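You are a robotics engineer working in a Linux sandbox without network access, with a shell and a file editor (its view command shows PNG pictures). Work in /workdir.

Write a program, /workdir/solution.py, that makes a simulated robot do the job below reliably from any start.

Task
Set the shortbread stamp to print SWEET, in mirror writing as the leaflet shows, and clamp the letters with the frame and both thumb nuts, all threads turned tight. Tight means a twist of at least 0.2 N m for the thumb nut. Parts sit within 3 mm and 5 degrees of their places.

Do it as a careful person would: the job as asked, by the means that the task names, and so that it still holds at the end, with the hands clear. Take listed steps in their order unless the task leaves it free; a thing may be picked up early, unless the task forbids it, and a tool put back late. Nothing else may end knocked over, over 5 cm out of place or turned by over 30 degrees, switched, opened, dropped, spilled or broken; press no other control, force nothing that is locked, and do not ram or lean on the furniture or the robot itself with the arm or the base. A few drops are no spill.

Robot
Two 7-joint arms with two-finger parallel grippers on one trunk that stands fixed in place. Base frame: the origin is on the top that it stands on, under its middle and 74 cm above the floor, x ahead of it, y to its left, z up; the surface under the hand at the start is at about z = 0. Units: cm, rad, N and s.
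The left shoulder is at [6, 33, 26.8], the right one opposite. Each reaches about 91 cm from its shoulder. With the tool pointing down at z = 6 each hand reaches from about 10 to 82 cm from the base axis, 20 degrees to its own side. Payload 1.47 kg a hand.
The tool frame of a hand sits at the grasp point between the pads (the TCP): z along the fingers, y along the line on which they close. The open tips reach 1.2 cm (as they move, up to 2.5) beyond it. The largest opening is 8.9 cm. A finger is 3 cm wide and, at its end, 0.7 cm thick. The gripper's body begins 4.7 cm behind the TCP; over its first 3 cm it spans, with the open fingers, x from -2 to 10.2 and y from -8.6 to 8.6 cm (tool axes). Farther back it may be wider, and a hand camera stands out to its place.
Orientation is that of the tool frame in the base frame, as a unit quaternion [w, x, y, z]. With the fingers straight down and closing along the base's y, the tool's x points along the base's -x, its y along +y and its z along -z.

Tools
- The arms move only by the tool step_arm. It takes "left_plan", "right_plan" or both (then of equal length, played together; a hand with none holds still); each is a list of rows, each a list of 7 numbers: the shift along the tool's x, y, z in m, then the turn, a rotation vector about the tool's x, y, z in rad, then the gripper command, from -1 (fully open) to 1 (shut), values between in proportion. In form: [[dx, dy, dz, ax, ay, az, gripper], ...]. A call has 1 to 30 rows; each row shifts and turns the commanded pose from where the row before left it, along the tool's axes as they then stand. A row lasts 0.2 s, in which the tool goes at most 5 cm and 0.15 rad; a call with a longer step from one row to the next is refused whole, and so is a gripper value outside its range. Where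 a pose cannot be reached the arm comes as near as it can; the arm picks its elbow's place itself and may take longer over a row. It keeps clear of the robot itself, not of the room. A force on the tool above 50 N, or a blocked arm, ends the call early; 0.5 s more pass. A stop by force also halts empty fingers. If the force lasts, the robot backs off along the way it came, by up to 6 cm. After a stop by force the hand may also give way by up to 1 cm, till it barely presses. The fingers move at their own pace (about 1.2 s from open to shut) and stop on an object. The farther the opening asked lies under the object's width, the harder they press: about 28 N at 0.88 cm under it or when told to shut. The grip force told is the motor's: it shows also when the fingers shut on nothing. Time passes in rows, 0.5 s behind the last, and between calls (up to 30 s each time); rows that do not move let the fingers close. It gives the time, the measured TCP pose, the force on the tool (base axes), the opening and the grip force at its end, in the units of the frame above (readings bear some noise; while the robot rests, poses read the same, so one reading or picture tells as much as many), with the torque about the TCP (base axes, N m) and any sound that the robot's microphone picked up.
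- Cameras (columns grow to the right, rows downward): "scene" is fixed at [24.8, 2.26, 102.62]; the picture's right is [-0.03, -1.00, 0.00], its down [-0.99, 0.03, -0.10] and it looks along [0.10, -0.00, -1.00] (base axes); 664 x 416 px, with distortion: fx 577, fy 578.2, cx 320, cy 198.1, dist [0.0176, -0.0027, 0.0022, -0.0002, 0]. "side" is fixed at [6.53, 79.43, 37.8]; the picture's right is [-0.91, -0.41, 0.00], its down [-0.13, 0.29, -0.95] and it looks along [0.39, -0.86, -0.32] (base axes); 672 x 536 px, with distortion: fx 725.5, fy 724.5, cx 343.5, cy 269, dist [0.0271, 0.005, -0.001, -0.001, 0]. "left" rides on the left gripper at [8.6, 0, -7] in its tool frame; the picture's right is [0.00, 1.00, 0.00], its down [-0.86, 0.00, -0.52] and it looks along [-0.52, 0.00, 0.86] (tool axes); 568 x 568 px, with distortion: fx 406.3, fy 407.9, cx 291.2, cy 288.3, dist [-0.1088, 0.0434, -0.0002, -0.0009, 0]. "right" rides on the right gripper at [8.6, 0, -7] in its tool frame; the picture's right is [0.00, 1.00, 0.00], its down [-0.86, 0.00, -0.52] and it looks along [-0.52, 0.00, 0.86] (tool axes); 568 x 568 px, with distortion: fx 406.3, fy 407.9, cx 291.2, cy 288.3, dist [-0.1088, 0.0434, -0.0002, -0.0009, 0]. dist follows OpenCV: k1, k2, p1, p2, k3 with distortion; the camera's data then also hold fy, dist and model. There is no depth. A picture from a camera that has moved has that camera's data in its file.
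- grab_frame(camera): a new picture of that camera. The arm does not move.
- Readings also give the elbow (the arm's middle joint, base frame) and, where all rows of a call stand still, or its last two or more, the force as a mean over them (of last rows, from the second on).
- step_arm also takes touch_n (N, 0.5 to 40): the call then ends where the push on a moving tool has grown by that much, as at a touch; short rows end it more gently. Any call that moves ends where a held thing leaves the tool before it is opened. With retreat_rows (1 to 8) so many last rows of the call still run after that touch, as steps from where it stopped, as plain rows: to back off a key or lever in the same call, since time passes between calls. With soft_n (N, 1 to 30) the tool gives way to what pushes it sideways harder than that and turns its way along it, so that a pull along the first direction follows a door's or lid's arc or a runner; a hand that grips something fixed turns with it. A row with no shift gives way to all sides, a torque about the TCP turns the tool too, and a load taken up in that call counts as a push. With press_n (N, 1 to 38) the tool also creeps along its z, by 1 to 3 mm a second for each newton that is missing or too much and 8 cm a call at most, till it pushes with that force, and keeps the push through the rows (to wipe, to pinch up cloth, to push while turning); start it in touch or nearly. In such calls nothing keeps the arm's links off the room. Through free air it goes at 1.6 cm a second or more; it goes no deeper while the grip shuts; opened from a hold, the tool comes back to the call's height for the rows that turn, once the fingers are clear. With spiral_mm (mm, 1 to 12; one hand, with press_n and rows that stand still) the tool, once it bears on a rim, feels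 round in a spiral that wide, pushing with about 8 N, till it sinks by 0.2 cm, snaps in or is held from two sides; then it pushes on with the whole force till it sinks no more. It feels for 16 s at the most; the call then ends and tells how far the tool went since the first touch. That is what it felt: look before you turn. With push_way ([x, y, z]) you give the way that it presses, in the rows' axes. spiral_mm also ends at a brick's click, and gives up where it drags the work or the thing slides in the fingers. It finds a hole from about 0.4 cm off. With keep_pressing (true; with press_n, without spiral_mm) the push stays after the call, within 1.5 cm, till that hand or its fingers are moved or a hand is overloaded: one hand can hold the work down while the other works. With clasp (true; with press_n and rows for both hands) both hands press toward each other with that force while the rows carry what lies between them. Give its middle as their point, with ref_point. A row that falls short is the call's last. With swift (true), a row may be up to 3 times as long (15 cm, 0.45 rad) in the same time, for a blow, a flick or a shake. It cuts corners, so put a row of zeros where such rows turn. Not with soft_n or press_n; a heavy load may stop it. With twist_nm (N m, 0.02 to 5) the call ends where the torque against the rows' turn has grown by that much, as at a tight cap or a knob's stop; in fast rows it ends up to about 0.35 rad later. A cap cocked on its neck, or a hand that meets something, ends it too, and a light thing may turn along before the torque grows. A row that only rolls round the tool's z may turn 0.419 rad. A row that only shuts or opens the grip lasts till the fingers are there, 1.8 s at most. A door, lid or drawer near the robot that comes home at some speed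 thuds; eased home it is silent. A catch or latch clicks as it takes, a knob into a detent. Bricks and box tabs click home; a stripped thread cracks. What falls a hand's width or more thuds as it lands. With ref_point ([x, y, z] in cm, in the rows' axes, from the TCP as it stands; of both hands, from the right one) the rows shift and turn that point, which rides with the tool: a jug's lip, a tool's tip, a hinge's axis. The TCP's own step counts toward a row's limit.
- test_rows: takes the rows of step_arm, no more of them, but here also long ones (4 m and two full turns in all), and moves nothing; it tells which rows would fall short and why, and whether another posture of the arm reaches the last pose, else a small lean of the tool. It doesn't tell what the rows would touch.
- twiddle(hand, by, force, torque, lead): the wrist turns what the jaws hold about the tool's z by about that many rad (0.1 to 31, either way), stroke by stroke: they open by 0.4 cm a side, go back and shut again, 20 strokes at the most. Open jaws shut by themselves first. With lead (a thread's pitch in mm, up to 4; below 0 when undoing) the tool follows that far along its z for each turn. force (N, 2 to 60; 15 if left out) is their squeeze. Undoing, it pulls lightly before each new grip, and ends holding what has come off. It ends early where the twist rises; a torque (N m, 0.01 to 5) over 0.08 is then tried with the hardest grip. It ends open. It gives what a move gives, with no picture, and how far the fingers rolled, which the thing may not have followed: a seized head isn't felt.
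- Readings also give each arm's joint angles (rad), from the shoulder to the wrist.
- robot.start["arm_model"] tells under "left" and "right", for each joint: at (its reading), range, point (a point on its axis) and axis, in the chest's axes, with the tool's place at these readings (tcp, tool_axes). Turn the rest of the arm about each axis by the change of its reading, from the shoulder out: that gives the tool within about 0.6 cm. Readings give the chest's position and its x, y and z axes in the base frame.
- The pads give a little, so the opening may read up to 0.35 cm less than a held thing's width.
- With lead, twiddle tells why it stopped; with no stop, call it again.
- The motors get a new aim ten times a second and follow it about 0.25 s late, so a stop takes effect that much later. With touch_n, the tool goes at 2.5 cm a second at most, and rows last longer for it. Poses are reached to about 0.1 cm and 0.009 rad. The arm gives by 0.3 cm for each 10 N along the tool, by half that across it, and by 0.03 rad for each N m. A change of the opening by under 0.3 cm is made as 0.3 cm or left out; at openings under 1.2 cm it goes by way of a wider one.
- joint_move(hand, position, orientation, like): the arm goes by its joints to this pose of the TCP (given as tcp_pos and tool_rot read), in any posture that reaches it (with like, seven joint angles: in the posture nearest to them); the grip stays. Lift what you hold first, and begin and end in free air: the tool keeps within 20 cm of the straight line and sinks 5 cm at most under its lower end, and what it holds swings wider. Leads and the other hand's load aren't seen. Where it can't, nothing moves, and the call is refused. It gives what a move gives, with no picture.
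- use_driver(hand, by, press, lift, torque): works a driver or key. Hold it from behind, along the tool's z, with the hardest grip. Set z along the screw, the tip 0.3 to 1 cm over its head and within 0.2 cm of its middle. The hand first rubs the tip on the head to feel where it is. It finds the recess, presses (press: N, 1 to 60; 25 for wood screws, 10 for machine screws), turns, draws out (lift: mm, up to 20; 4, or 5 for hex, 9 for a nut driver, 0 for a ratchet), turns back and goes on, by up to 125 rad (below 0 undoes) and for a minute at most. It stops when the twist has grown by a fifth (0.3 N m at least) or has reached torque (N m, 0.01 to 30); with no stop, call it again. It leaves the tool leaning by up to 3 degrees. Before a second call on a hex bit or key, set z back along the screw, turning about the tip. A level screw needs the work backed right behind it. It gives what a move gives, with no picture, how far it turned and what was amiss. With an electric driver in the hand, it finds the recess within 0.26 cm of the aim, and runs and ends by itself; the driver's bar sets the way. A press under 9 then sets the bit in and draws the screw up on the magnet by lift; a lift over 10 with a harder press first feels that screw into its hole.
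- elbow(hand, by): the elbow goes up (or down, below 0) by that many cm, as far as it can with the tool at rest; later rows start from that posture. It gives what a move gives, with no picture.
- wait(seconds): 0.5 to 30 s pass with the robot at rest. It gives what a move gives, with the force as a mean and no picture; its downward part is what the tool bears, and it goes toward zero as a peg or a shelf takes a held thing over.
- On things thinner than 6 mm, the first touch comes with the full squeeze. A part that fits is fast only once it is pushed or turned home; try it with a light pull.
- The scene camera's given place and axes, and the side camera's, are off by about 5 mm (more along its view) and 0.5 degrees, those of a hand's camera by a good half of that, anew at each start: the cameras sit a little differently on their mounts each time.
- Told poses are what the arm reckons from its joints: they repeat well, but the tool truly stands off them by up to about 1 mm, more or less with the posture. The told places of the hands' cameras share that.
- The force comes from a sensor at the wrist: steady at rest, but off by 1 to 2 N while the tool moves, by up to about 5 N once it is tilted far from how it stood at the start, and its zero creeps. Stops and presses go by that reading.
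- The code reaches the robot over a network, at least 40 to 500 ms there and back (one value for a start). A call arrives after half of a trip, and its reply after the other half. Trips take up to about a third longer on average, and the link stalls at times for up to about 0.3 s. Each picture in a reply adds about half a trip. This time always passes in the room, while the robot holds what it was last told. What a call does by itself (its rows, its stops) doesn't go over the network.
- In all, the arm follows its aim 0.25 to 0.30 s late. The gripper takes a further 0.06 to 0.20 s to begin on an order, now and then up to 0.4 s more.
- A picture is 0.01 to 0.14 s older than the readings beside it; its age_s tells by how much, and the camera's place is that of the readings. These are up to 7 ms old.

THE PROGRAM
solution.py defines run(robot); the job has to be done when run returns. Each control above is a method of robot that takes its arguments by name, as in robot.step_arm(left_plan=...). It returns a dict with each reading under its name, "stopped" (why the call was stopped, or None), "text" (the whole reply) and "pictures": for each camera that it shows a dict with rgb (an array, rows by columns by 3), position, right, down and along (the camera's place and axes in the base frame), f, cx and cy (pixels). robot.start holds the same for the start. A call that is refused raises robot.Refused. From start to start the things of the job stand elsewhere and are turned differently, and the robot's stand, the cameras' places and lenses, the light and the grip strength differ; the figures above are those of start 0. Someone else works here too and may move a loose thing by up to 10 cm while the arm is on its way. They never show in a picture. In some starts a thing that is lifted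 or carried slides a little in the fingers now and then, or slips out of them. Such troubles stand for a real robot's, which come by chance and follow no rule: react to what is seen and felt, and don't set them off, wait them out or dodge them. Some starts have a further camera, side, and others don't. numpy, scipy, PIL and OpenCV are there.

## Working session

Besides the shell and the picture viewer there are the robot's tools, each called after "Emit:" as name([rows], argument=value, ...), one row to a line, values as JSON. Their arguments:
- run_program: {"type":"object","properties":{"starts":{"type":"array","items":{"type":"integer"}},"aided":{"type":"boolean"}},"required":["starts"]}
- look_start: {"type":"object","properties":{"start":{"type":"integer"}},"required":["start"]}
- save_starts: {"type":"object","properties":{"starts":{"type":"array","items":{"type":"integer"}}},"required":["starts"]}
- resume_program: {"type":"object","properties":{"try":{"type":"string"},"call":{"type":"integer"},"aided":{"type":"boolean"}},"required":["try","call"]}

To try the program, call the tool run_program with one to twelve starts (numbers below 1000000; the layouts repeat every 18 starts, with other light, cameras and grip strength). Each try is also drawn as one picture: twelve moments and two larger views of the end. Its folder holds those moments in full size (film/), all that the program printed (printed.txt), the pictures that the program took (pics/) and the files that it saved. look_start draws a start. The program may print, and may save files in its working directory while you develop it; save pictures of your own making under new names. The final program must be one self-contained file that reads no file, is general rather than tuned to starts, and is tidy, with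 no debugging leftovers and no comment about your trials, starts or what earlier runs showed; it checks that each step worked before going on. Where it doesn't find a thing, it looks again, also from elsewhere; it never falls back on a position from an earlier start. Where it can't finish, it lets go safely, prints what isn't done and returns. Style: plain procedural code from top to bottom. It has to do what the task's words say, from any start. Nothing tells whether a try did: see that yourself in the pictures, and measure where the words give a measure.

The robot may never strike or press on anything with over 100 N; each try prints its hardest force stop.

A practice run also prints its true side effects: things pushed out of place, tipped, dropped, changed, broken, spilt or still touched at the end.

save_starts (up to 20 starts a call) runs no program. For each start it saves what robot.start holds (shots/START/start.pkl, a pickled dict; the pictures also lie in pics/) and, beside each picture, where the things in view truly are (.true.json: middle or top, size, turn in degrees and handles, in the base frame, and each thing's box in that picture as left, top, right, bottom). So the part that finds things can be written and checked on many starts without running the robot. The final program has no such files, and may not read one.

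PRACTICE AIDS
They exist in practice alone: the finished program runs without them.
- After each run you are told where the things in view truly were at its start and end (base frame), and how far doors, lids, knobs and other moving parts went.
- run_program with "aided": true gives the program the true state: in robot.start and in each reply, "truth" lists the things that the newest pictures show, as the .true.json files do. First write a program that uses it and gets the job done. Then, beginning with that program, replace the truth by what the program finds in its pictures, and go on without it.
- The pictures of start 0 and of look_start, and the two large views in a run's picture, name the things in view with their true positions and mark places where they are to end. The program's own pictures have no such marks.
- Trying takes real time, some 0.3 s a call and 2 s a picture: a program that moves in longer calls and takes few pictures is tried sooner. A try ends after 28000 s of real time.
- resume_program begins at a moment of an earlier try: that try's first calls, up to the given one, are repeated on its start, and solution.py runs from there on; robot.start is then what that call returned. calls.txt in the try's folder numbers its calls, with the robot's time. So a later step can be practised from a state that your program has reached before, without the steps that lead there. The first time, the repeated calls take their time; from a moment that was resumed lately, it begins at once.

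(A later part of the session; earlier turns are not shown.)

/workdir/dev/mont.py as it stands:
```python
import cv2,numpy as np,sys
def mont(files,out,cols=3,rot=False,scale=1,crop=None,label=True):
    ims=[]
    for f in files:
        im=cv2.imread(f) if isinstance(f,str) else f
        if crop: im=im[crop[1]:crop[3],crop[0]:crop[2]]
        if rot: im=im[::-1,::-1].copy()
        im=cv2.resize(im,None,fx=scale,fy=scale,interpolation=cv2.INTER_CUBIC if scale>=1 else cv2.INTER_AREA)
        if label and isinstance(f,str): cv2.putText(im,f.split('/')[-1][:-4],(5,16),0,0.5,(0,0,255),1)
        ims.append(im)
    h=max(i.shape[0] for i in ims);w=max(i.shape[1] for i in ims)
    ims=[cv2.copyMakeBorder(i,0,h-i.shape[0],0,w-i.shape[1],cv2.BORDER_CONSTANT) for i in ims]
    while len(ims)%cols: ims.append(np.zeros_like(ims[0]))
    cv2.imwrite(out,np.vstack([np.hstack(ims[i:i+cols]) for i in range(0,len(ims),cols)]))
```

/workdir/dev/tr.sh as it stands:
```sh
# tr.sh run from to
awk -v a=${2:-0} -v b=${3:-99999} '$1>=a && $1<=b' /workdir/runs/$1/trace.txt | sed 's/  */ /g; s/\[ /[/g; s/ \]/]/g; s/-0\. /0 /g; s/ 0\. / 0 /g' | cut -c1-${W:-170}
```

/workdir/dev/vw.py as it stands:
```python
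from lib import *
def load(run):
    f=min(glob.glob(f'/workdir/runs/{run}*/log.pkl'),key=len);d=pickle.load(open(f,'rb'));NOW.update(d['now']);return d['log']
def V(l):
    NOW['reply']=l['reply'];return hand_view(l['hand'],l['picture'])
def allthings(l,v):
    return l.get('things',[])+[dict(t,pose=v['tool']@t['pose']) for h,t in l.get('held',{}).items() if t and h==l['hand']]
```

Emit:
run_program(starts=[720,721,723,724,726,727,729,730,732,733,735,737], aided=true)

```text
start 720: the program ran to its end; ended at 2535 s after 1060 calls; force stops 0; side effects: none; picture: runs/023_start720/film.png
truly, at the start (base frame, cm): stamp block middle [47.1, -1.6, 2.8], turned -97.0 degrees; red letter tile middle [32.5, 11.2, 1.4], turned -153.0 degrees; blue letter tile middle [45.6, 14.6, 2.2], turned -26.0 degrees; yellow letter tile middle [42.7, 34.6, 1.4], turned 113.0 degrees; yellow letter tile middle [38.6, 22.3, 2.2], turned -153.0 degrees; green letter tile middle [35.1, 11.6, 0.8], turned -12.0 degrees; letter frame middle [50.0, -22.4, 2.3], turned -90.0 degrees; thumb nut middle [42.0, -22.8, 1.4], turned 29.0 degrees; thumb nut middle [35.9, -30.9, 0.6], turned -123.0 degrees; stamp leaflet middle [63.4, -0.9, 13.3], turned -90.0 degrees; purple letter tile middle [49.7, 22.6, 2.2], turned 0.0 degrees; teal work board middle [45.7, -0.9, 1.0], turned -90.0 degrees; orange letter tile middle [41.2, 28.1, 2.2], turned -90.0 degrees
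truly, at the end (base frame, cm): stamp block middle [46.8, -1.6, 2.8], turned -98.0 degrees; red letter tile middle [46.3, -5.5, 3.8], turned -98.0 degrees; blue letter tile middle [46.6, -3.6, 3.8], turned -98.0 degrees; yellow letter tile middle [47.1, 0.3, 3.8], turned -98.0 degrees; yellow letter tile middle [46.8, -1.6, 3.8], turned -98.0 degrees; green letter tile middle [47.3, 2.2, 3.8], turned -97.0 degrees; letter frame middle [46.8, -1.6, 3.4], turned -98.0 degrees; thumb nut middle [45.8, -9.4, 4.2], turned 33.0 degrees; thumb nut middle [47.8, 6.1, 4.2], turned 109.0 degrees; orange letter tile middle [41.2, 28.1, 2.2], turned -90.0 degrees
Looking again: dev drop S.
Looking again: the T tile is not where it was.
Looking again: dev drop T.
Looking again: dev drop frame.
Looking again: dev drop frame.
Looking again: the fingers cannot get at the frame.
Looking again: dev drop nut.
Looking again: dev drop nut.
Looking again: the nut slipped out of the fingers.
Looking again: the nut slipped out of the fingers.
Looking again: the nut slipped out of the fingers.
The stamp is set to print SWEET; the frame is on and both nuts are tight.

start 721: the program ran to its end; ended at 1488 s after 719 calls; force stops 0; side effects: none; picture: runs/023_start721/film.png
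truly, at the start (base frame, cm): stamp block middle [39.7, 13.3, 2.8], turned 73.0 degrees; red letter tile middle [50.4, 51.3, 2.2], turned 115.0 degrees; blue letter tile middle [32.9, 38.0, 1.4], turned -158.0 degrees; yellow letter tile middle [31.1, 22.5, 1.4], turned 31.0 degrees; yellow letter tile middle [39.4, 45.5, 2.2], turned 119.0 degrees; green letter tile middle [40.9, 60.7, 1.4], turned -83.0 degrees; letter frame middle [49.5, -1.5, 2.3], turned -90.0 degrees; thumb nut middle [48.6, 16.1, 1.4], turned 20.0 degrees; thumb nut middle [42.1, -0.5, 1.4], turned 143.0 degrees; orange letter tile middle [40.8, 49.0, 2.2], turned -90.0 degrees; purple letter tile middle [49.3, 43.5, 2.2], turned 0.0 degrees; teal work board middle [45.3, 20.0, 1.0], turned -90.0 degrees; stamp leaflet middle [62.9, 20.0, 13.3], turned -90.0 degrees
truly, at the end (base frame, cm): stamp block middle [40.1, 16.2, 2.8], turned 90.0 degrees; red letter tile middle [40.1, 12.2, 3.8], turned 90.0 degrees; blue letter tile middle [40.2, 14.2, 3.8], turned -90.0 degrees; yellow letter tile middle [40.1, 16.2, 3.8], turned -90.0 degrees; yellow letter tile middle [40.1, 18.1, 3.8], turned -90.0 degrees; green letter tile middle [40.1, 20.0, 3.8], turned -90.0 degrees; letter frame middle [40.2, 16.3, 3.4], turned -90.0 degrees; thumb nut middle [40.1, 24.0, 4.2], turned 8.0 degrees; thumb nut middle [40.1, 8.4, 4.2], turned -43.0 degrees; orange letter tile middle [40.8, 49.0, 2.2], turned -90.0 degrees; purple letter tile middle [49.3, 43.5, 2.2], turned 0.0 degrees
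Looking again: the E tile is not where it was.
Looking again: dev drop nut.
Looking again: dev drop nut.
The stamp is set to print SWEET; the frame is on and both nuts are tight.

start 723: the program ran to its end; ended at 1850 s after 742 calls; force stops 0; side effects: stamp board is still touched; picture: runs/023_start723/film.png
truly, at the start (base frame, cm): stamp block middle [36.7, 7.4, 2.7], turned -41.0 degrees; red letter tile middle [41.8, 18.3, 2.2], turned 11.0 degrees; blue letter tile middle [39.0, 47.9, 1.4], turned -118.0 degrees; yellow letter tile middle [48.9, 56.3, 1.4], turned 13.0 degrees; yellow letter tile middle [32.0, 39.3, 1.4], turned -72.0 degrees; green letter tile middle [32.9, 33.6, 1.4], turned -40.0 degrees; letter frame middle [49.6, -8.5, 2.3], turned -91.0 degrees; thumb nut middle [49.0, 12.7, 1.4], turned -135.0 degrees; thumb nut middle [36.1, -15.6, 1.0], turned -172.0 degrees; purple letter tile middle [49.9, 36.5, 2.2], turned -1.0 degrees; stamp leaflet middle [63.2, 12.8, 13.3], turned -91.0 degrees; orange letter tile middle [41.5, 42.1, 2.2], turned -91.0 degrees; teal work board middle [45.6, 13.0, 1.0], turned -91.0 degrees
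truly, at the end (base frame, cm): stamp block middle [40.4, 3.4, 2.7], turned 89.0 degrees; red letter tile middle [40.3, -0.5, 3.8], turned 89.0 degrees; blue letter tile middle [40.3, 1.4, 3.8], turned -91.0 degrees; yellow letter tile middle [40.4, 5.3, 3.8], turned -91.0 degrees; yellow letter tile middle [40.3, 3.4, 3.8], turned -91.0 degrees; green letter tile middle [40.5, 7.2, 3.8], turned -91.0 degrees; letter frame middle [44.3, -0.9, 2.3], turned -91.0 degrees; thumb nut middle [49.1, 12.7, 1.3], turned -135.0 degrees; thumb nut middle [36.1, -15.6, 0.9], turned -173.0 degrees; teal work board middle [45.6, 13.0, 1.0], turned -91.0 degrees; stamp leaflet middle [63.3, 12.8, 13.3], turned -91.0 degrees; orange letter tile middle [41.5, 42.1, 2.2], turned -91.0 degrees; purple letter tile middle [49.9, 36.5, 2.2], turned -1.0 degrees
Looking again: dev drop block.
Looking again: dev drop W.
Looking again: dev drop W.
Looking again: dev drop E.
Looking again: dev drop frame.
Looking again: the fingers cannot get at the frame.
Looking again: the fingers cannot get at the frame.
Looking again: the frame slipped out of the fingers.
Looking again: the fingers cannot get at the frame.
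Looking again: the fingers cannot get at the frame.
Looking again: the fingers cannot get at the frame.
dev: enough

start 724: the program ran to its end; ended at 2522 s after 1024 calls; force stops 0; side effects: none; picture: runs/023_start724/film.png
truly, at the start (base frame, cm): stamp block middle [42.5, 19.5, 2.8], turned -90.0 degrees; red letter tile middle [32.0, 35.9, 1.4], turned -100.0 degrees; blue letter tile middle [45.0, 48.0, 2.2], turned -54.0 degrees; yellow letter tile middle [33.7, 31.5, 1.4], turned -81.0 degrees; yellow letter tile middle [35.7, 24.6, 1.4], turned 99.0 degrees; green letter tile middle [48.2, 34.0, 2.2], turned -23.0 degrees; letter frame middle [49.6, -2.1, 2.3], turned -90.0 degrees; thumb nut middle [40.4, -11.8, 1.4], turned 159.0 degrees; thumb nut middle [48.6, 10.8, 1.4], turned -142.0 degrees; stamp leaflet middle [63.1, 19.4, 13.3], turned -90.0 degrees; orange letter tile middle [41.1, 48.5, 2.2], turned -90.0 degrees; purple letter tile middle [49.6, 42.9, 2.2], turned 0.0 degrees; teal work board middle [45.5, 19.5, 1.0], turned -90.0 degrees
truly, at the end (base frame, cm): stamp block middle [42.7, 19.5, 2.8], turned -90.0 degrees; red letter tile middle [42.7, 15.6, 3.8], turned -90.0 degrees; blue letter tile middle [42.7, 17.6, 3.8], turned -90.0 degrees; yellow letter tile middle [42.7, 21.5, 3.8], turned -90.0 degrees; yellow letter tile middle [42.7, 19.5, 3.8], turned -90.0 degrees; green letter tile middle [42.7, 23.5, 3.8], turned -90.0 degrees; letter frame middle [42.7, 19.5, 3.4], turned -90.0 degrees; thumb nut middle [42.7, 27.3, 4.2], turned -141.0 degrees; thumb nut middle [42.7, 11.7, 4.2], turned -113.0 degrees; orange letter tile middle [41.1, 48.5, 2.2], turned -90.0 degrees; purple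 letter tile middle [49.6, 43.0, 2.2], turned 0.0 degrees
Looking again: dev drop S.
Looking again: the S tile slipped out of the fingers.
Looking again: dev drop T.
Looking again: dev drop frame.
Looking again: no frame is to be seen.
Looking again: the fingers cannot get at the frame.
Looking again: the frame hid the block.
Looking again: dev drop nut.
Looking again: dev drop nut.
The stamp is set to print SWEET; the frame is on and both nuts are tight.

start 726: the program ran to its end; ended at 2843 s after 1220 calls; force stops 0; side effects: none; picture: runs/023_start726/film.png
truly, at the start (base frame, cm): stamp block middle [42.8, 10.2, 2.8], turned -89.0 degrees; red letter tile middle [35.9, 22.9, 1.4], turned 175.0 degrees; blue letter tile middle [31.1, 16.3, 1.4], turned 109.0 degrees; yellow letter tile middle [35.9, 33.8, 1.4], turned -56.0 degrees; yellow letter tile middle [48.6, 52.5, 1.4], turned 129.0 degrees; green letter tile middle [30.3, 23.9, 1.4], turned 40.0 degrees; letter frame middle [50.3, -11.2, 2.3], turned -89.0 degrees; thumb nut middle [49.6, 10.3, 1.4], turned 94.0 degrees; thumb nut middle [38.2, -15.2, 1.4], turned -131.0 degrees; orange letter tile middle [40.9, 39.2, 2.2], turned -89.0 degrees; purple letter tile middle [49.5, 33.8, 2.2], turned 1.0 degrees; stamp leaflet middle [63.4, 10.5, 13.3], turned -89.0 degrees; teal work board middle [45.8, 10.2, 1.0], turned -89.0 degrees
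truly, at the end (base frame, cm): stamp block middle [42.9, 10.2, 2.8], turned -90.0 degrees; red letter tile middle [42.9, 6.3, 3.8], turned -90.0 degrees; blue letter tile middle [42.9, 8.3, 3.8], turned -90.0 degrees; yellow letter tile middle [42.8, 10.2, 3.8], turned -90.0 degrees; yellow letter tile middle [42.9, 12.1, 3.8], turned -90.0 degrees; green letter tile middle [42.9, 14.1, 3.8], turned -89.0 degrees; letter frame middle [42.9, 10.1, 3.4], turned -90.0 degrees; thumb nut middle [42.9, 2.4, 4.2], turned 90.0 degrees; thumb nut middle [42.9, 18.0, 4.2], turned 45.0 degrees; orange letter tile middle [40.9, 39.2, 2.2], turned -89.0 degrees; purple letter tile middle [49.5, 33.8, 2.2], turned 1.0 degrees
Looking again: dev drop S.
Looking again: no S tile is to be seen.
Looking again: dev drop W.
Looking again: the W tile is not where it was.
Looking again: the W tile slipped out of the fingers.
Looking again: the W tile slipped out of the fingers.
Looking again: dev drop E.
Looking again: dev drop frame.
Looking again: dev drop frame.
Looking again: the frame slipped out of the fingers.
Looking again: the frame slipped out of the fingers.
Looking again: the frame slipped out of the fingers.
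Looking again: dev drop nut.
Looking again: dev drop nut.
The stamp is set to print SWEET; the frame is on and both nuts are tight.

start 727: the program ran to its end; ended at 2082 s after 969 calls; force stops 0; side effects: none; picture: runs/023_start727/film.png
truly, at the start (base frame, cm): stamp block middle [36.0, 15.3, 2.7], turned 27.0 degrees; red letter tile middle [30.5, 39.9, 1.4], turned 174.0 degrees; blue letter tile middle [52.7, 43.2, 2.2], turned -105.0 degrees; yellow letter tile middle [35.9, 50.7, 1.4], turned 2.0 degrees; yellow letter tile middle [47.8, 49.7, 1.4], turned 170.0 degrees; green letter tile middle [30.0, 29.3, 1.4], turned -166.0 degrees; letter frame middle [49.5, -6.5, 2.3], turned -90.0 degrees; thumb nut middle [44.4, -7.0, 1.4], turned -80.0 degrees; thumb nut middle [49.5, 11.8, 1.4], turned 137.0 degrees; stamp leaflet middle [62.9, 15.0, 13.3], turned -90.0 degrees; teal work board middle [45.3, 15.0, 1.0], turned -90.0 degrees; orange letter tile middle [40.8, 44.0, 2.2], turned -90.0 degrees
truly, at the end (base frame, cm): stamp block middle [40.3, 10.8, 2.8], turned 89.0 degrees; red letter tile middle [40.2, 6.9, 3.8], turned 89.0 degrees; blue letter tile middle [40.3, 8.8, 3.8], turned -91.0 degrees; yellow letter tile middle [40.3, 12.7, 3.8], turned -91.0 degrees; yellow letter tile middle [40.3, 10.8, 3.8], turned -91.0 degrees; green letter tile middle [40.4, 14.7, 3.8], turned -91.0 degrees; letter frame middle [40.3, 10.7, 3.4], turned -91.0 degrees; thumb nut middle [40.1, 3.0, 4.2], turned -39.0 degrees; thumb nut middle [40.5, 18.6, 4.2], turned 72.0 degrees; orange letter tile middle [40.8, 44.0, 2.2], turned -90.0 degrees; purple letter tile middle [49.3, 38.5, 2.2], turned 0.0 degrees
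Looking again: dev drop block.
Looking again: dev drop S.
Looking again: dev drop W.
Looking again: dev drop T.
Looking again: dev drop frame.
Looking again: the fingers cannot get at the frame.
Looking again: dev drop nut.
Looking again: dev drop nut.
The stamp is set to print SWEET; the frame is on and both nuts are tight.

start 729: the program ran to its end; ended at 1308 s after 538 calls; force stops 0; side effects: none; picture: runs/023_start729/film.png
truly, at the start (base frame, cm): stamp block middle [37.3, 15.0, 2.8], turned -90.0 degrees; red letter tile middle [33.6, 27.7, 2.2], turned 20.0 degrees; blue letter tile middle [35.9, 47.5, 2.2], turned -16.0 degrees; yellow letter tile middle [41.5, 45.7, 2.2], turned 77.0 degrees; yellow letter tile middle [30.1, 17.6, 0.8], turned 2.0 degrees; green letter tile middle [44.3, 16.3, 2.2], turned 85.0 degrees; letter frame middle [44.5, -6.5, 2.3], turned -90.0 degrees; thumb nut middle [39.9, -19.8, 0.6], turned 17.0 degrees; thumb nut middle [33.7, -18.6, 1.1], turned -11.0 degrees; purple letter tile middle [44.3, 38.5, 2.2], turned 0.0 degrees; stamp leaflet middle [57.9, 15.0, 13.3], turned -90.0 degrees; teal work board middle [40.3, 15.0, 1.0], turned -90.0 degrees; orange letter tile middle [35.8, 44.0, 2.2], turned -90.0 degrees
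truly, at the end (base frame, cm): stamp block middle [37.3, 14.9, 2.8], turned -90.0 degrees; red letter tile middle [37.3, 11.0, 3.8], turned 90.0 degrees; blue letter tile middle [37.3, 12.9, 3.8], turned -90.0 degrees; yellow letter tile middle [37.3, 16.8, 3.8], turned -90.0 degrees; yellow letter tile middle [37.4, 14.9, 3.8], turned -90.0 degrees; green letter tile middle [37.3, 18.8, 3.8], turned -90.0 degrees; letter frame middle [39.6, 6.1, 2.6], turned -113.0 degrees; thumb nut middle [39.9, -19.8, 0.6], turned 17.0 degrees; thumb nut middle [33.7, -18.6, 1.1], turned -11.0 degrees; stamp leaflet middle [57.9, 15.0, 13.3], turned -90.0 degrees; teal work board middle [40.3, 15.0, 1.0], turned -90.0 degrees; purple letter tile middle [44.3, 38.5, 2.2], turned 0.0 degrees; orange letter tile middle [35.8, 44.0, 2.2], turned -90.0 degrees
Looking again: dev drop E.
Looking again: dev drop E.
Looking again: dev drop frame.
Looking again: the fingers cannot get at the frame.
Looking again: the fingers cannot get at the frame.
Looking again: the fingers cannot get at the frame.
Looking again: the fingers cannot get at the frame.
Looking again: the fingers cannot get at the frame.
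Looking again: the fingers cannot get at the frame.
dev: enough

start 730: the program ran to its end; ended at 2582 s after 1080 calls; force stops 0; side effects: none; picture: runs/023_start730/film.png
truly, at the start (base frame, cm): stamp block middle [39.9, 14.7, 2.8], turned -9.0 degrees; red letter tile middle [48.6, 26.9, 2.2], turned -150.0 degrees; blue letter tile middle [45.2, 46.3, 2.2], turned 14.0 degrees; yellow letter tile middle [30.4, 28.7, 1.4], turned 57.0 degrees; yellow letter tile middle [34.1, 21.1, 0.8], turned 176.0 degrees; green letter tile middle [38.6, 54.7, 1.4], turned 2.0 degrees; letter frame middle [49.5, -1.5, 2.3], turned -90.0 degrees; thumb nut middle [42.4, -4.6, 1.4], turned 116.0 degrees; thumb nut middle [37.3, 4.7, 1.4], turned -110.0 degrees; orange letter tile middle [40.8, 49.0, 2.2], turned -90.0 degrees; purple letter tile middle [49.3, 43.5, 2.2], turned 0.0 degrees; stamp leaflet middle [62.9, 20.0, 13.3], turned -90.0 degrees; teal work board middle [45.3, 20.0, 1.0], turned -90.0 degrees
truly, at the end (base frame, cm): stamp block middle [42.2, 17.9, 2.8], turned 91.0 degrees; red letter tile middle [42.3, 14.0, 3.8], turned -89.0 degrees; blue letter tile middle [42.2, 16.0, 3.8], turned -89.0 degrees; yellow letter tile middle [42.1, 19.8, 3.8], turned -89.0 degrees; yellow letter tile middle [42.1, 17.9, 3.8], turned -89.0 degrees; green letter tile middle [42.1, 21.8, 3.8], turned -89.0 degrees; letter frame middle [42.1, 17.8, 3.4], turned -89.0 degrees; thumb nut middle [42.0, 25.7, 4.2], turned -177.0 degrees; thumb nut middle [42.4, 10.1, 4.2], turned -120.0 degrees; orange letter tile middle [40.8, 49.0, 2.2], turned -90.0 degrees; purple letter tile middle [49.3, 43.5, 2.2], turned 0.0 degrees
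Looking again: dev drop S.
Looking again: dev drop W.
Looking again: the W tile slipped out of the fingers.
Looking again: dev drop E.
Looking again: the frame slipped out of the fingers.
Looking again: dev drop frame.
Looking again: dev drop nut.
Looking again: the nut slipped out of the fingers.
Looking again: the nut slipped out of the fingers.
The stamp is set to print SWEET; the frame is on and both nuts are tight.

start 732: the program ran to its end; ended at 1749 s after 639 calls; force stops 0; side effects: none; picture: runs/023_start732/film.png
truly, at the start (base frame, cm): stamp block middle [36.5, 7.9, 2.7], turned -18.0 degrees; red letter tile middle [31.2, 16.9, 1.4], turned 10.0 degrees; blue letter tile middle [42.0, 34.2, 2.2], turned 51.0 degrees; yellow letter tile middle [50.7, 52.2, 1.4], turned 172.0 degrees; yellow letter tile middle [33.1, 24.2, 1.4], turned -54.0 degrees; green letter tile middle [45.4, 28.0, 2.2], turned -136.0 degrees; letter frame middle [49.7, -8.3, 2.3], turned -90.0 degrees; thumb nut middle [43.0, -15.7, 1.4], turned 171.0 degrees; thumb nut middle [41.0, -10.3, 1.4], turned 129.0 degrees; teal work board middle [45.7, 13.2, 1.0], turned -90.0 degrees; purple letter tile middle [49.8, 36.7, 2.2], turned 0.0 degrees; stamp leaflet middle [63.3, 13.1, 13.3], turned -90.0 degrees; orange letter tile middle [41.4, 42.3, 2.2], turned -90.0 degrees
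truly, at the end (base frame, cm): stamp block middle [40.6, 9.5, 2.8], turned -90.0 degrees; red letter tile middle [40.5, 5.7, 3.8], turned -90.0 degrees; blue letter tile middle [40.6, 7.6, 3.8], turned -90.0 degrees; yellow letter tile middle [40.6, 11.5, 3.8], turned -90.0 degrees; yellow letter tile middle [40.6, 9.5, 3.8], turned -90.0 degrees; green letter tile middle [40.6, 13.4, 3.8], turned -90.0 degrees; letter frame middle [43.2, 4.2, 2.6], turned -98.0 degrees; thumb nut middle [43.0, -15.7, 1.4], turned 171.0 degrees; thumb nut middle [41.0, -10.4, 1.4], turned 129.0 degrees; teal work board middle [45.7, 13.2, 1.0], turned -90.0 degrees; stamp leaflet middle [63.3, 13.1, 13.3], turned -90.0 degrees; purple letter tile middle [49.8, 36.7, 2.2], turned 0.0 degrees; orange letter tile middle [41.4, 42.2, 2.2], turned -90.0 degrees
Looking again: dev drop block.
Looking again: dev drop S.
Looking again: the E tile slipped out of the fingers.
Looking again: dev drop E.
Looking again: dev drop frame.
Looking again: the fingers cannot get at the frame.
Looking again: the fingers cannot get at the frame.
Looking again: the fingers cannot get at the frame.
Looking again: the fingers cannot get at the frame.
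Looking again: the fingers cannot get at the frame.
Looking again: the fingers cannot get at the frame.
dev: enough

start 733: the program ran to its end; ended at 1922 s after 797 calls; force stops 0; side effects: none; picture: runs/023_start733/film.png
truly, at the start (base frame, cm): stamp block middle [40.0, 11.2, 2.8], turned -172.0 degrees; red letter tile middle [36.2, 34.0, 1.4], turned 13.0 degrees; blue letter tile middle [36.1, 48.5, 1.4], turned 155.0 degrees; yellow letter tile middle [35.8, 26.8, 0.8], turned 10.0 degrees; yellow letter tile middle [30.5, 19.1, 1.4], turned -111.0 degrees; green letter tile middle [49.5, 54.2, 1.4], turned 58.0 degrees; letter frame middle [49.8, -7.2, 2.3], turned -90.0 degrees; thumb nut middle [44.7, -8.4, 1.4], turned -109.0 degrees; thumb nut middle [40.9, -0.1, 1.4], turned 100.0 degrees; stamp leaflet middle [63.2, 14.3, 13.3], turned -90.0 degrees; teal work board middle [45.6, 14.3, 1.0], turned -90.0 degrees; orange letter tile middle [41.1, 43.3, 2.2], turned -90.0 degrees; purple letter tile middle [49.6, 37.8, 2.2], turned 0.0 degrees
truly, at the end (base frame, cm): stamp block middle [44.7, 16.1, 2.8], turned 90.0 degrees; red letter tile middle [44.6, 12.2, 3.8], turned 90.0 degrees; blue letter tile middle [44.6, 14.1, 3.8], turned -90.0 degrees; yellow letter tile middle [44.6, 16.1, 3.8], turned -90.0 degrees; yellow letter tile middle [44.6, 18.0, 3.8], turned -90.0 degrees; green letter tile middle [44.6, 19.9, 3.8], turned -90.0 degrees; letter frame middle [44.6, 16.1, 3.4], turned -90.0 degrees; thumb nut middle [44.6, 23.9, 4.2], turned 30.0 degrees; thumb nut middle [44.7, 8.3, 4.2], turned 95.0 degrees; orange letter tile middle [41.1, 43.3, 2.2], turned -90.0 degrees; purple letter tile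 middle [49.6, 37.8, 2.2], turned 0.0 degrees
Looking again: dev drop frame.
Looking again: dev drop frame.
Looking again: dev drop nut.
Looking again: dev drop nut.
The stamp is set to print SWEET; the frame is on and both nuts are tight.

start 735: the program ran to its end; ended at 1029 s after 438 calls; force stops 0; side effects: none; picture: runs/023_start735/film.png
truly, at the start (base frame, cm): stamp block middle [36.1, 7.9, 2.6], turned 1.0 degrees; red letter tile middle [30.8, 25.2, 1.4], turned -73.0 degrees; blue letter tile middle [43.5, 45.6, 1.4], turned -109.0 degrees; yellow letter tile middle [41.8, 19.8, 2.2], turned 19.0 degrees; yellow letter tile middle [36.2, 44.9, 1.4], turned -78.0 degrees; green letter tile middle [35.9, 19.8, 1.7], turned 53.0 degrees; letter frame middle [50.3, -13.3, 2.3], turned -89.0 degrees; thumb nut middle [43.6, -5.4, 1.4], turned 110.0 degrees; thumb nut middle [37.4, -19.0, 1.0], turned -23.0 degrees; teal work board middle [45.7, 8.1, 1.0], turned -89.0 degrees; orange letter tile middle [40.7, 37.0, 2.2], turned -89.0 degrees; stamp leaflet middle [63.4, 8.4, 13.3], turned -89.0 degrees; purple letter tile middle [49.3, 31.7, 2.2], turned 1.0 degrees
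truly, at the end (base frame, cm): stamp block middle [34.3, 2.4, 2.0], turned 92.0 degrees; red letter tile middle [34.4, -1.5, 3.0], turned -88.0 degrees; blue letter tile middle [56.2, 31.2, 0.8], turned 53.0 degrees; yellow letter tile middle [41.8, 19.8, 2.2], turned 19.0 degrees; yellow letter tile middle [36.2, 44.9, 1.4], turned -78.0 degrees; green letter tile middle [35.4, 18.9, 0.8], turned -131.0 degrees; letter frame middle [50.3, -13.3, 2.3], turned -89.0 degrees; thumb nut middle [43.6, -5.4, 1.4], turned 110.0 degrees; thumb nut middle [37.4, -19.0, 1.0], turned -23.0 degrees; teal work board middle [45.7, 8.1, 1.0], turned -89.0 degrees; stamp leaflet middle [63.4, 8.4, 13.3], turned -89.0 degrees; purple letter tile middle [49.3, 31.7, 2.2], turned 1.0 degrees; orange letter tile middle [40.7, 37.0, 2.2], turned -89.0 degrees
Looking again: the block slipped out of the fingers.
Looking again: dev drop block.
Looking again: the W tile is not where it was.
Looking again: the W tile slipped out of the fingers.
Looking again: no W tile is to be seen.
Looking again: no W tile is to be seen.
Looking again: the fingers cannot get at the W tile.
Looking again: no W tile is to be seen.
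Looking again: no W tile is to be seen.
dev: enough

start 737: the program ran to its end; ended at 1685 s after 817 calls; force stops 0; side effects: none; picture: runs/023_start737/film.png
truly, at the start (base frame, cm): stamp block middle [38.9, -19.8, 2.8], turned 22.0 degrees; red letter tile middle [50.4, -5.1, 2.2], turned -108.0 degrees; blue letter tile middle [45.9, -6.3, 2.2], turned 153.0 degrees; yellow letter tile middle [41.6, 14.9, 1.4], turned 172.0 degrees; yellow letter tile middle [46.0, -1.4, 2.2], turned 153.0 degrees; green letter tile middle [51.3, 10.2, 2.2], turned 169.0 degrees; letter frame middle [49.5, -41.5, 2.3], turned -90.0 degrees; thumb nut middle [36.0, -41.0, 0.9], turned 109.0 degrees; thumb nut middle [40.8, -53.9, 1.0], turned 17.0 degrees; purple letter tile middle [49.3, 3.5, 2.2], turned 0.0 degrees; orange letter tile middle [40.8, 9.0, 2.2], turned -90.0 degrees; stamp leaflet middle [62.9, -20.0, 13.3], turned -90.0 degrees; teal work board middle [45.3, -20.0, 1.0], turned -90.0 degrees
truly, at the end (base frame, cm): stamp block middle [40.4, -20.3, 2.8], turned 89.0 degrees; red letter tile middle [40.4, -24.2, 3.8], turned -91.0 degrees; blue letter tile middle [40.4, -22.2, 3.8], turned -91.0 degrees; yellow letter tile middle [40.5, -18.3, 3.8], turned -91.0 degrees; yellow letter tile middle [40.5, -20.3, 3.8], turned -91.0 degrees; green letter tile middle [40.5, -16.4, 3.8], turned -91.0 degrees; letter frame middle [40.5, -20.4, 3.4], turned -91.0 degrees; thumb nut middle [40.4, -28.1, 4.2], turned 149.0 degrees; thumb nut middle [40.5, -12.5, 4.2], turned 126.0 degrees
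Looking again: dev drop E.
Looking again: dev drop E.
Looking again: dev drop nut.
Looking again: dev drop nut.
The stamp is set to print SWEET; the frame is on and both nuts are tight.
```

```bash
cd /workdir/dev; grep -E '<|^ |Error|FAIL' virt_out.txt | head -20; wc -l virt_out.txt; for s in 723 729 732; do echo == $s; W=230 sh tr.sh 023_start$s | awk '/dev drop frame/{f=1} f' | head -32; done
```

```text
339 OK [ 45. -19.] 43 s b:r~ S:l W:l E:r E:l <no T tile is to be seen.> T:l~ T:r f:r n:r n:r~ n:l no close look at [58.  4.  1.]
55 virt_out.txt
== 723
1175.5 SETBACK insert/line_up dev drop frame
1219.6 survey #100 block [40.5 3.4 3.1 -91.2 0.] 0.00; frame [44.7 -3. 2.5 -90.8 37.1] 0.00; L [49.9 36.5 2.2 -2. 0.] 0.05; A [41.5 42.1 2.2 -91.3 0.] 0.10; nut [49.1 12.8 1.4 0.4 0.] 0.03; nut [36.3 -15.1 1.8 -107.2 22.9] 0.04
1244.8 inspect_plate #102 block [40.52 3.35 3.2 -91.16 0.]
1256.7 inspect_plate #104 frame [44.63 -3.08 2.44 -90.72 37.07]
1256.7 find #104 frame [44.6 -3.1 2.4 -90.7 37.1] 0.00 None 
1272.8 > ['draw_clear'] step_arm stopped in row 23 (right hand): touch
1278.2 > ['draw_clear'] step_arm pressed
1283.5 draw_clear True frame [44.63 -3.08 2.44 -90.72 37.07] [array([26.05, 52.01, 28.]), array([48.52, -0.79, 4.44])]
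1283.5 SETBACK relay the fingers cannot get at the frame
1321.1 survey #109 block [40.5 3.4 3.1 -91.1 0.] 0.00; frame [44.6 -3. 2.4 -91. 36.3] 0.00; L [49.9 36.5 2.2 0.2 0.] 0.04; A [41.5 42.2 2.2 -90.3 0.] 0.11; nut [49. 12.7 1.4 0.1 0.] 0.02; nut [36.3 -15.3 1.8 -97.6 22.9] 0.04
1344.6 inspect_plate #111 block [40.5 3.36 3.2 -91.16 0.]
1354.8 inspect_plate #113 frame [44.62 -3.07 2.48 -90.99 36.81]
1354.8 find #113 frame [44.6 -3.1 2.5 -91. 36.8] 0.00 None 
1370.9 > ['draw_clear'] step_arm stopped in row 24 (right hand): touch
1376.4 > ['draw_clear'] step_arm pressed
1381.8 draw_clear True frame [44.62 -3.07 2.48 -90.99 36.81] [array([26.05, 51.91, 28.02]), array([44.67, 1.52, 5.12])]
1381.8 SETBACK relay the fingers cannot get at the frame
1434.5 survey #118 block [40.3 3.3 3.1 -91.3 0.] 0.00; frame [44.5 -1.1 2.4 -91.2 36.1] 0.00; L [50. 36.5 2.2 -0.6 0.] 0.04; A [41.5 42.1 2.2 -91.3 0.] 0.11; nut [49.1 12.7 1.4 4. 0.] 0.02; nut [36.2 -15.4 1.8 -103.5 22.9] 0.05
1461.5 inspect_plate #120 block [40.36 3.4 3.2 -91.4 0.]
1473.4 inspect_plate #122 frame [44.5 -1.02 2.47 -91.22 36.44]
1473.4 find #122 frame [44.5 -1. 2.5 -91.2 36.4] 0.00 None 
1491.1 track #123 True 1 [0 -0.06 -0.01 0 0 -0.04]
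1491.1 sight #123 [0 -0.06 -0.01 0 0 -0.04]
1497.6 > ['take'] step_arm stopped in row 5 (right hand): the held thing left the tool
1499.1 SETBACK relay/take the frame slipped out of the fingers
1549.2 survey #128 block [40.3 3.4 3. -91.6 10.4] 0.00; frame [44.4 -0.8 2.4 -91.4 38.5] 0.00; L [49.9 36.6 2.2 -2.1 0.] 0.05; A [41.5 42.1 2.2 -91.2 0.] 0.09; nut [49.1 12.8 1.4 -1.9 0.] 0.03; nut [36.3 -15. 1.8 -95.1 22.9] 0.04
1575.7 inspect_plate #130 block [40.4 3.42 3.2 -91.33 0.]
1586.7 inspect_plate #132 frame [44.36 -0.88 2.49 -91.18 38.69]
1586.7 find #132 frame [44.4 -0.9 2.5 -91.2 38.7] 0.00 None 
1607.9 > ['draw_clear'] step_arm stopped in row 24 (right hand): touch
1613.4 > ['draw_clear'] step_arm pressed
1618.7 draw_clear True frame [44.36 -0.88 2.49 -91.18 38.69] [array([26.02, 52. , 28.]), array([48.93, -0.93, 4.42])]
== 729
864.1 SETBACK insert/line_up dev drop frame
895.4 survey #76 block [37.4 15. 3.2 -90. 4.8] 0.00; frame [39.3 6.3 0.5 -112.6 32.4] 0.00; L [44.3 38.5 2.2 -0.3 0.] 0.05; A [35.7 44.1 2.2 -91.1 0.] 0.26; nut [39.9 -19.5 1.4 -8.2 0.] 0.03; nut [33.9 -18.4 1.8 -16.5 22.9] 0.05
924.8 inspect_plate #78 frame [39.81 6.09 2.63 -112.59 49.05]
924.8 draw_clear False frame [39.81 6.09 2.63 -112.59 49.05] [array([42.24, 12.81, 17.78]), array([25.99, -52.02, 28.01])]
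924.8 SETBACK lay_block/relay the fingers cannot get at the frame
977.9 survey #83 block [37.4 14.9 3.2 -90. 0.] 0.00; frame [39.1 6.2 1.4 -112.5 0.] 0.00; L [44.3 38.5 2.2 -1.1 0.] 0.05; A [35.8 44. 2.2 -89.8 0.] 0.20; nut [40. -19.2 1.4 4.1 0.] 0.04; nut [33.9 -18.1 1.8 -13.2 22.9] 0.06
1005.6 inspect_plate #85 frame [39.81 6.09 2.68 -112.59 49.33]
1005.6 draw_clear False frame [39.81 6.09 2.68 -112.59 49.33] [array([44.73, 10.73, 18.64]), array([25.96, -51.96, 28.01])]
1005.6 SETBACK lay_block/relay the fingers cannot get at the frame
1056.2 survey #90 block [37.4 14.9 3.2 -90. 0.] 0.00; frame [39.3 6.3 2.7 -112.6 23.5] 0.00; L [44.3 38.5 2.2 -1.6 0.] 0.04; A [35.7 44. 2.2 -89.9 0.] 0.17; nut [40. -19.1 1.4 1.1 0.] 0.05; nut [33.9 -18. 1.4 4.2 0.] 0.09
1085.5 inspect_plate #92 frame [39.83 6.08 2.68 -112.57 49.35]
1085.5 draw_clear False frame [39.83 6.08 2.68 -112.57 49.35] [array([45.67, 9.76, 19.95]), array([25.96, -51.99, 28.01])]
1085.5 SETBACK lay_block/relay the fingers cannot get at the frame
1123.2 survey #97 block [37.3 14.9 3.2 -90. 0.] 0.00; frame [40.1 5.9 2.2 -112.6 13.4] 0.00; L [44.3 38.5 2.2 0.1 0.] 0.04; A [35.8 44.1 2.2 -88.5 0.] 0.22; nut [39.9 -19.5 1.4 1.7 0.] 0.03; nut [33.8 -18.4 1.8 -13.1 22.9] 0.04
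1152.3 inspect_plate #99 frame [39.81 6.11 2.67 -112.61 49.14]
1152.3 draw_clear False frame [39.81 6.11 2.67 -112.61 49.14] [array([42.47, 12.69, 19.38]), array([25.96, -52.01, 28.01])]
1152.3 SETBACK lay_block/relay the fingers cannot get at the frame
1205.5 survey #104 block [37.4 15. 3.2 -90. 0.] 0.00; frame [40.1 5.9 3.4 -111.9 20.8] 0.00; L [44.3 38.5 2.2 -0.4 0.] 0.04; A [35.8 44.1 2.2 -91.4 0.] 0.20; nut [40. -19.4 1.4 -5.9 0.] 0.02; nut [33.9 -18.3 1.8 -16.8 22.9] 0.05
1230.2 inspect_plate #106 frame [39.82 6.09 2.64 -112.58 49.27]
1230.2 draw_clear False frame [39.82 6.09 2.64 -112.58 49.27] [array([45.5 , 10.63, 20.62]), array([25.94, -51.98, 28.])]
1230.2 SETBACK lay_block/relay the fingers cannot get at the frame
1280.4 survey #111 block [37.4 14.9 3.2 -90. 0.] 0.00; frame [39.3 6.3 2.9 -112.5 24.1] 0.00; L [44.3 38.5 2.2 -1.1 0.] 0.05; A [35.7 44. 2.2 -90.1 0.] 0.16; nut [40. -19.1 1.4 -2.1 0.] 0.05; nut [33.9 -18. 1.8 -14.3 22.9] 0.05; n
1307.7 inspect_plate #113 frame [39.8 6.1 2.64 -112.6 49.18]
1307.7 draw_clear False frame [39.8 6.1 2.64 -112.6 49.18] [array([43.47, 12.1 , 20.08]), array([25.98, -51.99, 28.])]
1307.7 SETBACK lay_block/relay the fingers cannot get at the frame
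1307.7 real 2287 cpu 364
== 732
1081.0 SETBACK insert/line_up dev drop frame
1130.2 survey #94 block [40.5 9.6 3.3 -90.2 0.] 0.00; frame [43.6 4.5 3.6 -98. 18.9] 0.00; L [49.7 36.8 2.2 -1.8 0.] 0.05; A [41.2 42.3 2.2 -91.2 0.] 0.09; nut [40.9 -10.2 1.4 -2.9 0.] 0.02; nut [42.8 -15.5 1.4 0.2 0.] 0.03
1159.4 inspect_plate #96 frame [43.34 4.49 2.83 -98.3 49.13]
1181.1 > ['draw_clear'] step_arm stopped in row 25 (left hand): touch
1186.9 > ['draw_clear'] step_arm pressed
1192.4 draw_clear True frame [43.34 4.49 2.83 -98.3 49.13] [array([45.54, 0.64, 3.55]), array([26. , -52.02, 28.])]
1192.4 SETBACK lay_block/relay the fingers cannot get at the frame
1235.5 survey #101 block [40.4 9.6 3.2 -90.2 0.] 0.00; frame [43.8 4.4 2.5 -98. 0.] 0.00; L [49.7 36.7 2.2 0.1 0.] 0.04; A [41.2 42.3 2.2 -91.3 0.] 0.11; nut [40.8 -10.2 1.4 -7.4 0.] 0.05; nut [43. -15.7 1.4 -3. 0.] 0.04
1264.0 inspect_plate #103 frame [43.29 4.38 2.78 -98.3 49.39]
1285.5 > ['draw_clear'] step_arm stopped in row 25 (left hand): touch
1291.2 > ['draw_clear'] step_arm pressed
1296.7 draw_clear True frame [43.29 4.38 2.78 -98.3 49.39] [array([45.49, 0.56, 3.59]), array([26.01, -52.01, 27.98])]
1296.7 SETBACK lay_block/relay the fingers cannot get at the frame
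1352.5 survey #108 block [40.4 9.6 3.2 -90.3 0.] 0.00; frame [43.8 4.4 2.5 -98.1 0.] 0.00; L [49.8 36.8 2.2 -0.7 0.] 0.04; A [41.3 42.4 2.2 -91.4 0.] 0.11; nut [41. -10.3 1.4 -3.3 0.] 0.03; nut [43. -15.7 1.4 -9.3 0.] 0.02
1379.6 inspect_plate #110 frame [43.29 4.41 2.8 -98.34 49.1]
1395.9 > ['draw_clear'] step_arm stopped in row 25 (left hand): touch
1401.7 > ['draw_clear'] step_arm pressed
1407.2 draw_clear True frame [43.29 4.41 2.8 -98.34 49.1] [array([45.46, 0.54, 3.54]), array([25.99, -51.95, 27.96])]
1407.2 SETBACK lay_block/relay the fingers cannot get at the frame
1460.4 survey #115 block [40.4 9.6 3.2 -90.3 0.] 0.00; frame [43.5 4.3 3.5 -98.1 18.2] 0.00; L [49.7 36.7 2.2 -2.1 0.] 0.05; A [41.2 42.2 2.2 -90.3 0.] 0.08; nut [40.8 -10.3 1.4 2.8 0.] 0.02; nut [42.8 -15.5 1.4 6.3 0.] 0.04
1490.2 inspect_plate #117 frame [43.28 4.36 2.82 -98.37 49.3]
1507.9 > ['draw_clear'] step_arm stopped in row 25 (left hand): touch
1513.7 > ['draw_clear'] step_arm pressed
1519.1 draw_clear True frame [43.28 4.36 2.82 -98.37 49.3] [array([45.49, 0.55, 3.58]), array([26.02, -52.03, 28.02])]
1519.1 SETBACK lay_block/relay the fingers cannot get at the frame
1570.2 survey #122 block [40.4 9.6 3.3 -90.3 0.] 0.00; frame [43.6 4.3 2.8 -98.4 0.] 0.00; L [49.7 36.7 2.2 -1.6 0.] 0.04; A [41.2 42.2 2.2 -91.8 0.] 0.10; nut [40.8 -10.3 1.4 -2.1 0.] 0.02; nut [42.8 -15.6 1.4 4.9 0.] 0.03
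1599.2 inspect_plate #124 frame [43.28 4.35 2.8 -98.43 49.33]
1620.6 > ['draw_clear'] step_arm stopped in row 21 (left hand): touch
1625.5 > ['draw_clear'] step_arm pressed
1631.0 draw_clear True frame [43.28 4.35 2.8 -98.43 49.33] [array([45.48, 0.57, 4.24]), array([26.01, -52.01, 28.02])]
1631.0 SETBACK lay_block/relay the fingers cannot get at the frame
1687.0 survey #129 block [40.4 9.6 3.2 -90.4 0.] 0.00; frame [43.6 4.3 2.2 -98.5 14.8] 0.00; L [49.8 36.8 2.2 0.3 0.] 0.05; A [41.3 42.4 2.2 -89.8 0.] 0.13; nut [40.8 -10.1 1.4 3.7 0.] 0.04; nut [43. -15.7 1.4 4.5 0.] 0.03
```

```bash
cd /workdir/dev && W=260 sh tr.sh 023_start735 | awk '/W tile slipped/{f=1} f' | head -30; cat why.py; cat lib.py | head -60
```

```text
461.5 SETBACK insert/line_up the W tile slipped out of the fingers
507.9 survey #46 block [34.3 2.4 2.3 -87.6 0.] 0.00; frame [50.3 -13.5 2.4 -89. 0.] 0.00; E [36.2 44.8 1.4 -80.7 0.] 0.11; A [40.7 36.9 2.2 -89.1 0.] 0.09; T [35.5 18.8 0.8 46.6 90.] 0.04; W [56.4 31.2 0.8 -125.3 90.] 0.04; E [41.9 19.8 2.2 18.8 0.] 0.06; L [4
533.2 inspect_plate #48 block [34.28 2.38 2.4 -87.64 0.]
533.2 SETBACK find no W tile is to be seen
618.4 survey #63 block [34.3 2.4 2.3 -87.7 0.] 0.00; frame [50.2 -13.5 2.4 -89.2 1.6] 0.00; E [36.2 44.8 1.4 -80. 0.] 0.10; A [40.7 36.9 2.2 -86.6 0.] 0.08; W [56.2 31. 0.8 -11.3 90.] 0.04; L [49.2 31.6 2.2 1.8 0.] 0.05; T [35.4 18.7 0.8 46.7 90.] 0.05; E [41.
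654.4 inspect_plate #65 block [34.28 2.38 2.4 -87.66 0.]
654.4 SETBACK find no W tile is to be seen
733.6 survey #80 block [34.4 2.3 2.2 -87.8 0.] 0.00; frame [50.4 -13.5 2.6 -89. 0.] 0.00; T [35.5 18.8 0.8 165.5 90.] 0.03; E [41.8 19.8 2.2 18. 0.] 0.04; L [49.4 31.6 2.2 0.8 0.] 0.04; E [36.3 44.8 1.4 -80.9 0.] 0.12; A [40.7 37. 2.2 -90.2 0.] 0.11; nut [43.6
767.2 inspect_plate #82 block [34.28 2.43 2.4 -87.63 0.]
778.4 find #84 W [56.2 31.2 0.8 52.4 90.] 0.05 True 
778.4 draw_clear False W [56.23 31.18 0.8 52.35 90.] [array([48.48, 32.86, 9.91]), array([26.02, -52.02, 28.01])]
778.4 SETBACK relay the fingers cannot get at the W tile
880.5 survey #99 block [34.2 2.4 2.2 -87.7 0.] 0.00; frame [50.2 -13.4 2.5 -89.1 0.] 0.00; T [35.4 18.7 0.8 -15.5 90.] 0.03; E [41.8 19.7 2.2 17.1 0.] 0.04; E [36.2 44.8 1.4 -77.2 0.] 0.12; L [49.4 31.6 2.2 -0.2 0.] 0.04; A [40.7 36.9 2.2 -90.3 0.] 0.10; nut [
914.5 inspect_plate #101 block [34.25 2.38 2.4 -87.65 0.]
914.5 SETBACK find no W tile is to be seen
994.2 survey #116 block [34.3 2.4 2.3 -87.6 0.] 0.00; frame [50.3 -13.5 2.4 -89.2 1.1] 0.00; E [36.2 44.8 1.4 -81.7 0.] 0.13; L [49.4 31.6 2.2 -0.1 0.] 0.05; A [40.7 36.9 2.2 -89. 0.] 0.08; T [35.5 18.8 0.8 -133.7 90.] 0.04; E [41.9 19.8 2.2 17.5 0.] 0.05; nut
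1029.1 inspect_plate #118 block [34.27 2.41 2.4 -87.65 0.]
1029.1 SETBACK find no W tile is to be seen
1029.1 real 1798 cpu 259
from vw import *
def why(hand,T):
    j=posture(hand,T)
    if j is None: return 'no IK'
    tool, points, _ = arm_chain(hand, j)
    forearm = np.linspace(points[5], points[3], 6)
    centres = np.vstack([carry(tool, HAND_BALLS[:, :3]), forearm]);radii = np.r_[HAND_BALLS[:, 3], np.full(len(forearm), 6.5)]
    low = np.vstack([ground()] + [solid_boxes(thing) for thing in NOW["things"]])
    return j.round(2),np.round([(distances(low, centres) - radii).min() - 0.7,(distances(furniture(), centres) - radii).min() - 1.0,(distances(rest_of_robot(hand), centres) - radii)[:len(HAND_BALLS) + 1].min()],1)
def P(p): return np.r_[p[:3, 3], np.degrees([heading(p), lean(p)])].round(1)
import glob,pickle,json,time,sys
exec(''.join(open(f).read() for f in sorted(glob.glob('/workdir/src/p*.py'))))
from mont import mont
np.set_printoptions(suppress=True,precision=3,linewidth=200)
def tool_of(r,h):
    w,x,y,z=r[h+'_tool_rot'];T=shift(*r[h+'_tcp_pos']);T[:3,:3]=Rotation.from_quat([x,y,z,w]).as_matrix();return T
def overlay(view,things,crop=None,scale=1):
    im=np.uint8(view['rgb'].clip(0,255))[:,:,::-1]
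    o=np.zeros(2)
    if crop is not None:
        c,r=crop;o=np.round(project(view,c))-r
        im=cv2.warpAffine(im,np.float32([[1,0,-o[0]],[0,1,-o[1]]]),(2*r,2*r))
    im=cv2.resize(im,None,fx=scale,fy=scale,interpolation=cv2.INTER_CUBIC)
    for t in things:
        k,T=t['kind'],t['pose'];X=carry(T,EDGES[k][:,:3])
        if k in STROKES: X=np.vstack([X]+[carry(T,line((*a,1.4),(*b,1.4),4)[:,:3]) for s in STROKES[k] for a,b in zip(s,s[1:])])
        X=X[~hidden(T@BOXES[k],view['pose'][:3,3],X)]
        for u in (project(view,X)-o+.5)*scale-.5: cv2.circle(im,(int(round(u[0])),int(round(u[1]))),1 if scale>2 else 0,(255,0,255),-1)
    return im
```

```bash
cd /workdir/dev && cat mont.py; cat > t40.py <<'E'
from why import *
ims=[]
for run,idx in (('023_start723',(103,132)),('023_start729',(77,78)),('023_start732',(95,96)),('023_start735',(83,84))):
    L=load(run)
    for i in idx:
        ims.append(L[i]['picture']['rgb'][:,:,::-1].copy())
cv2.imwrite('m1.png',np.vstack([np.hstack([cv2.resize(x,(420,420)) for x in ims[k::2]]) for k in (0,1)]))
E
python t40.py
```

```text
import cv2,numpy as np,sys
def mont(files,out,cols=3,rot=False,scale=1,crop=None,label=True):
    ims=[]
    for f in files:
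        im=cv2.imread(f) if isinstance(f,str) else f
        if crop: im=im[crop[1]:crop[3],crop[0]:crop[2]]
        if rot: im=im[::-1,::-1].copy()
        im=cv2.resize(im,None,fx=scale,fy=scale,interpolation=cv2.INTER_CUBIC if scale>=1 else cv2.INTER_AREA)
        if label and isinstance(f,str): cv2.putText(im,f.split('/')[-1][:-4],(5,16),0,0.5,(0,0,255),1)
        ims.append(im)
    h=max(i.shape[0] for i in ims);w=max(i.shape[1] for i in ims)
    ims=[cv2.copyMakeBorder(i,0,h-i.shape[0],0,w-i.shape[1],cv2.BORDER_CONSTANT) for i in ims]
    while len(ims)%cols: ims.append(np.zeros_like(ims[0]))
    cv2.imwrite(out,np.vstack([np.hstack(ims[i:i+cols]) for i in range(0,len(ims),cols)]))
```

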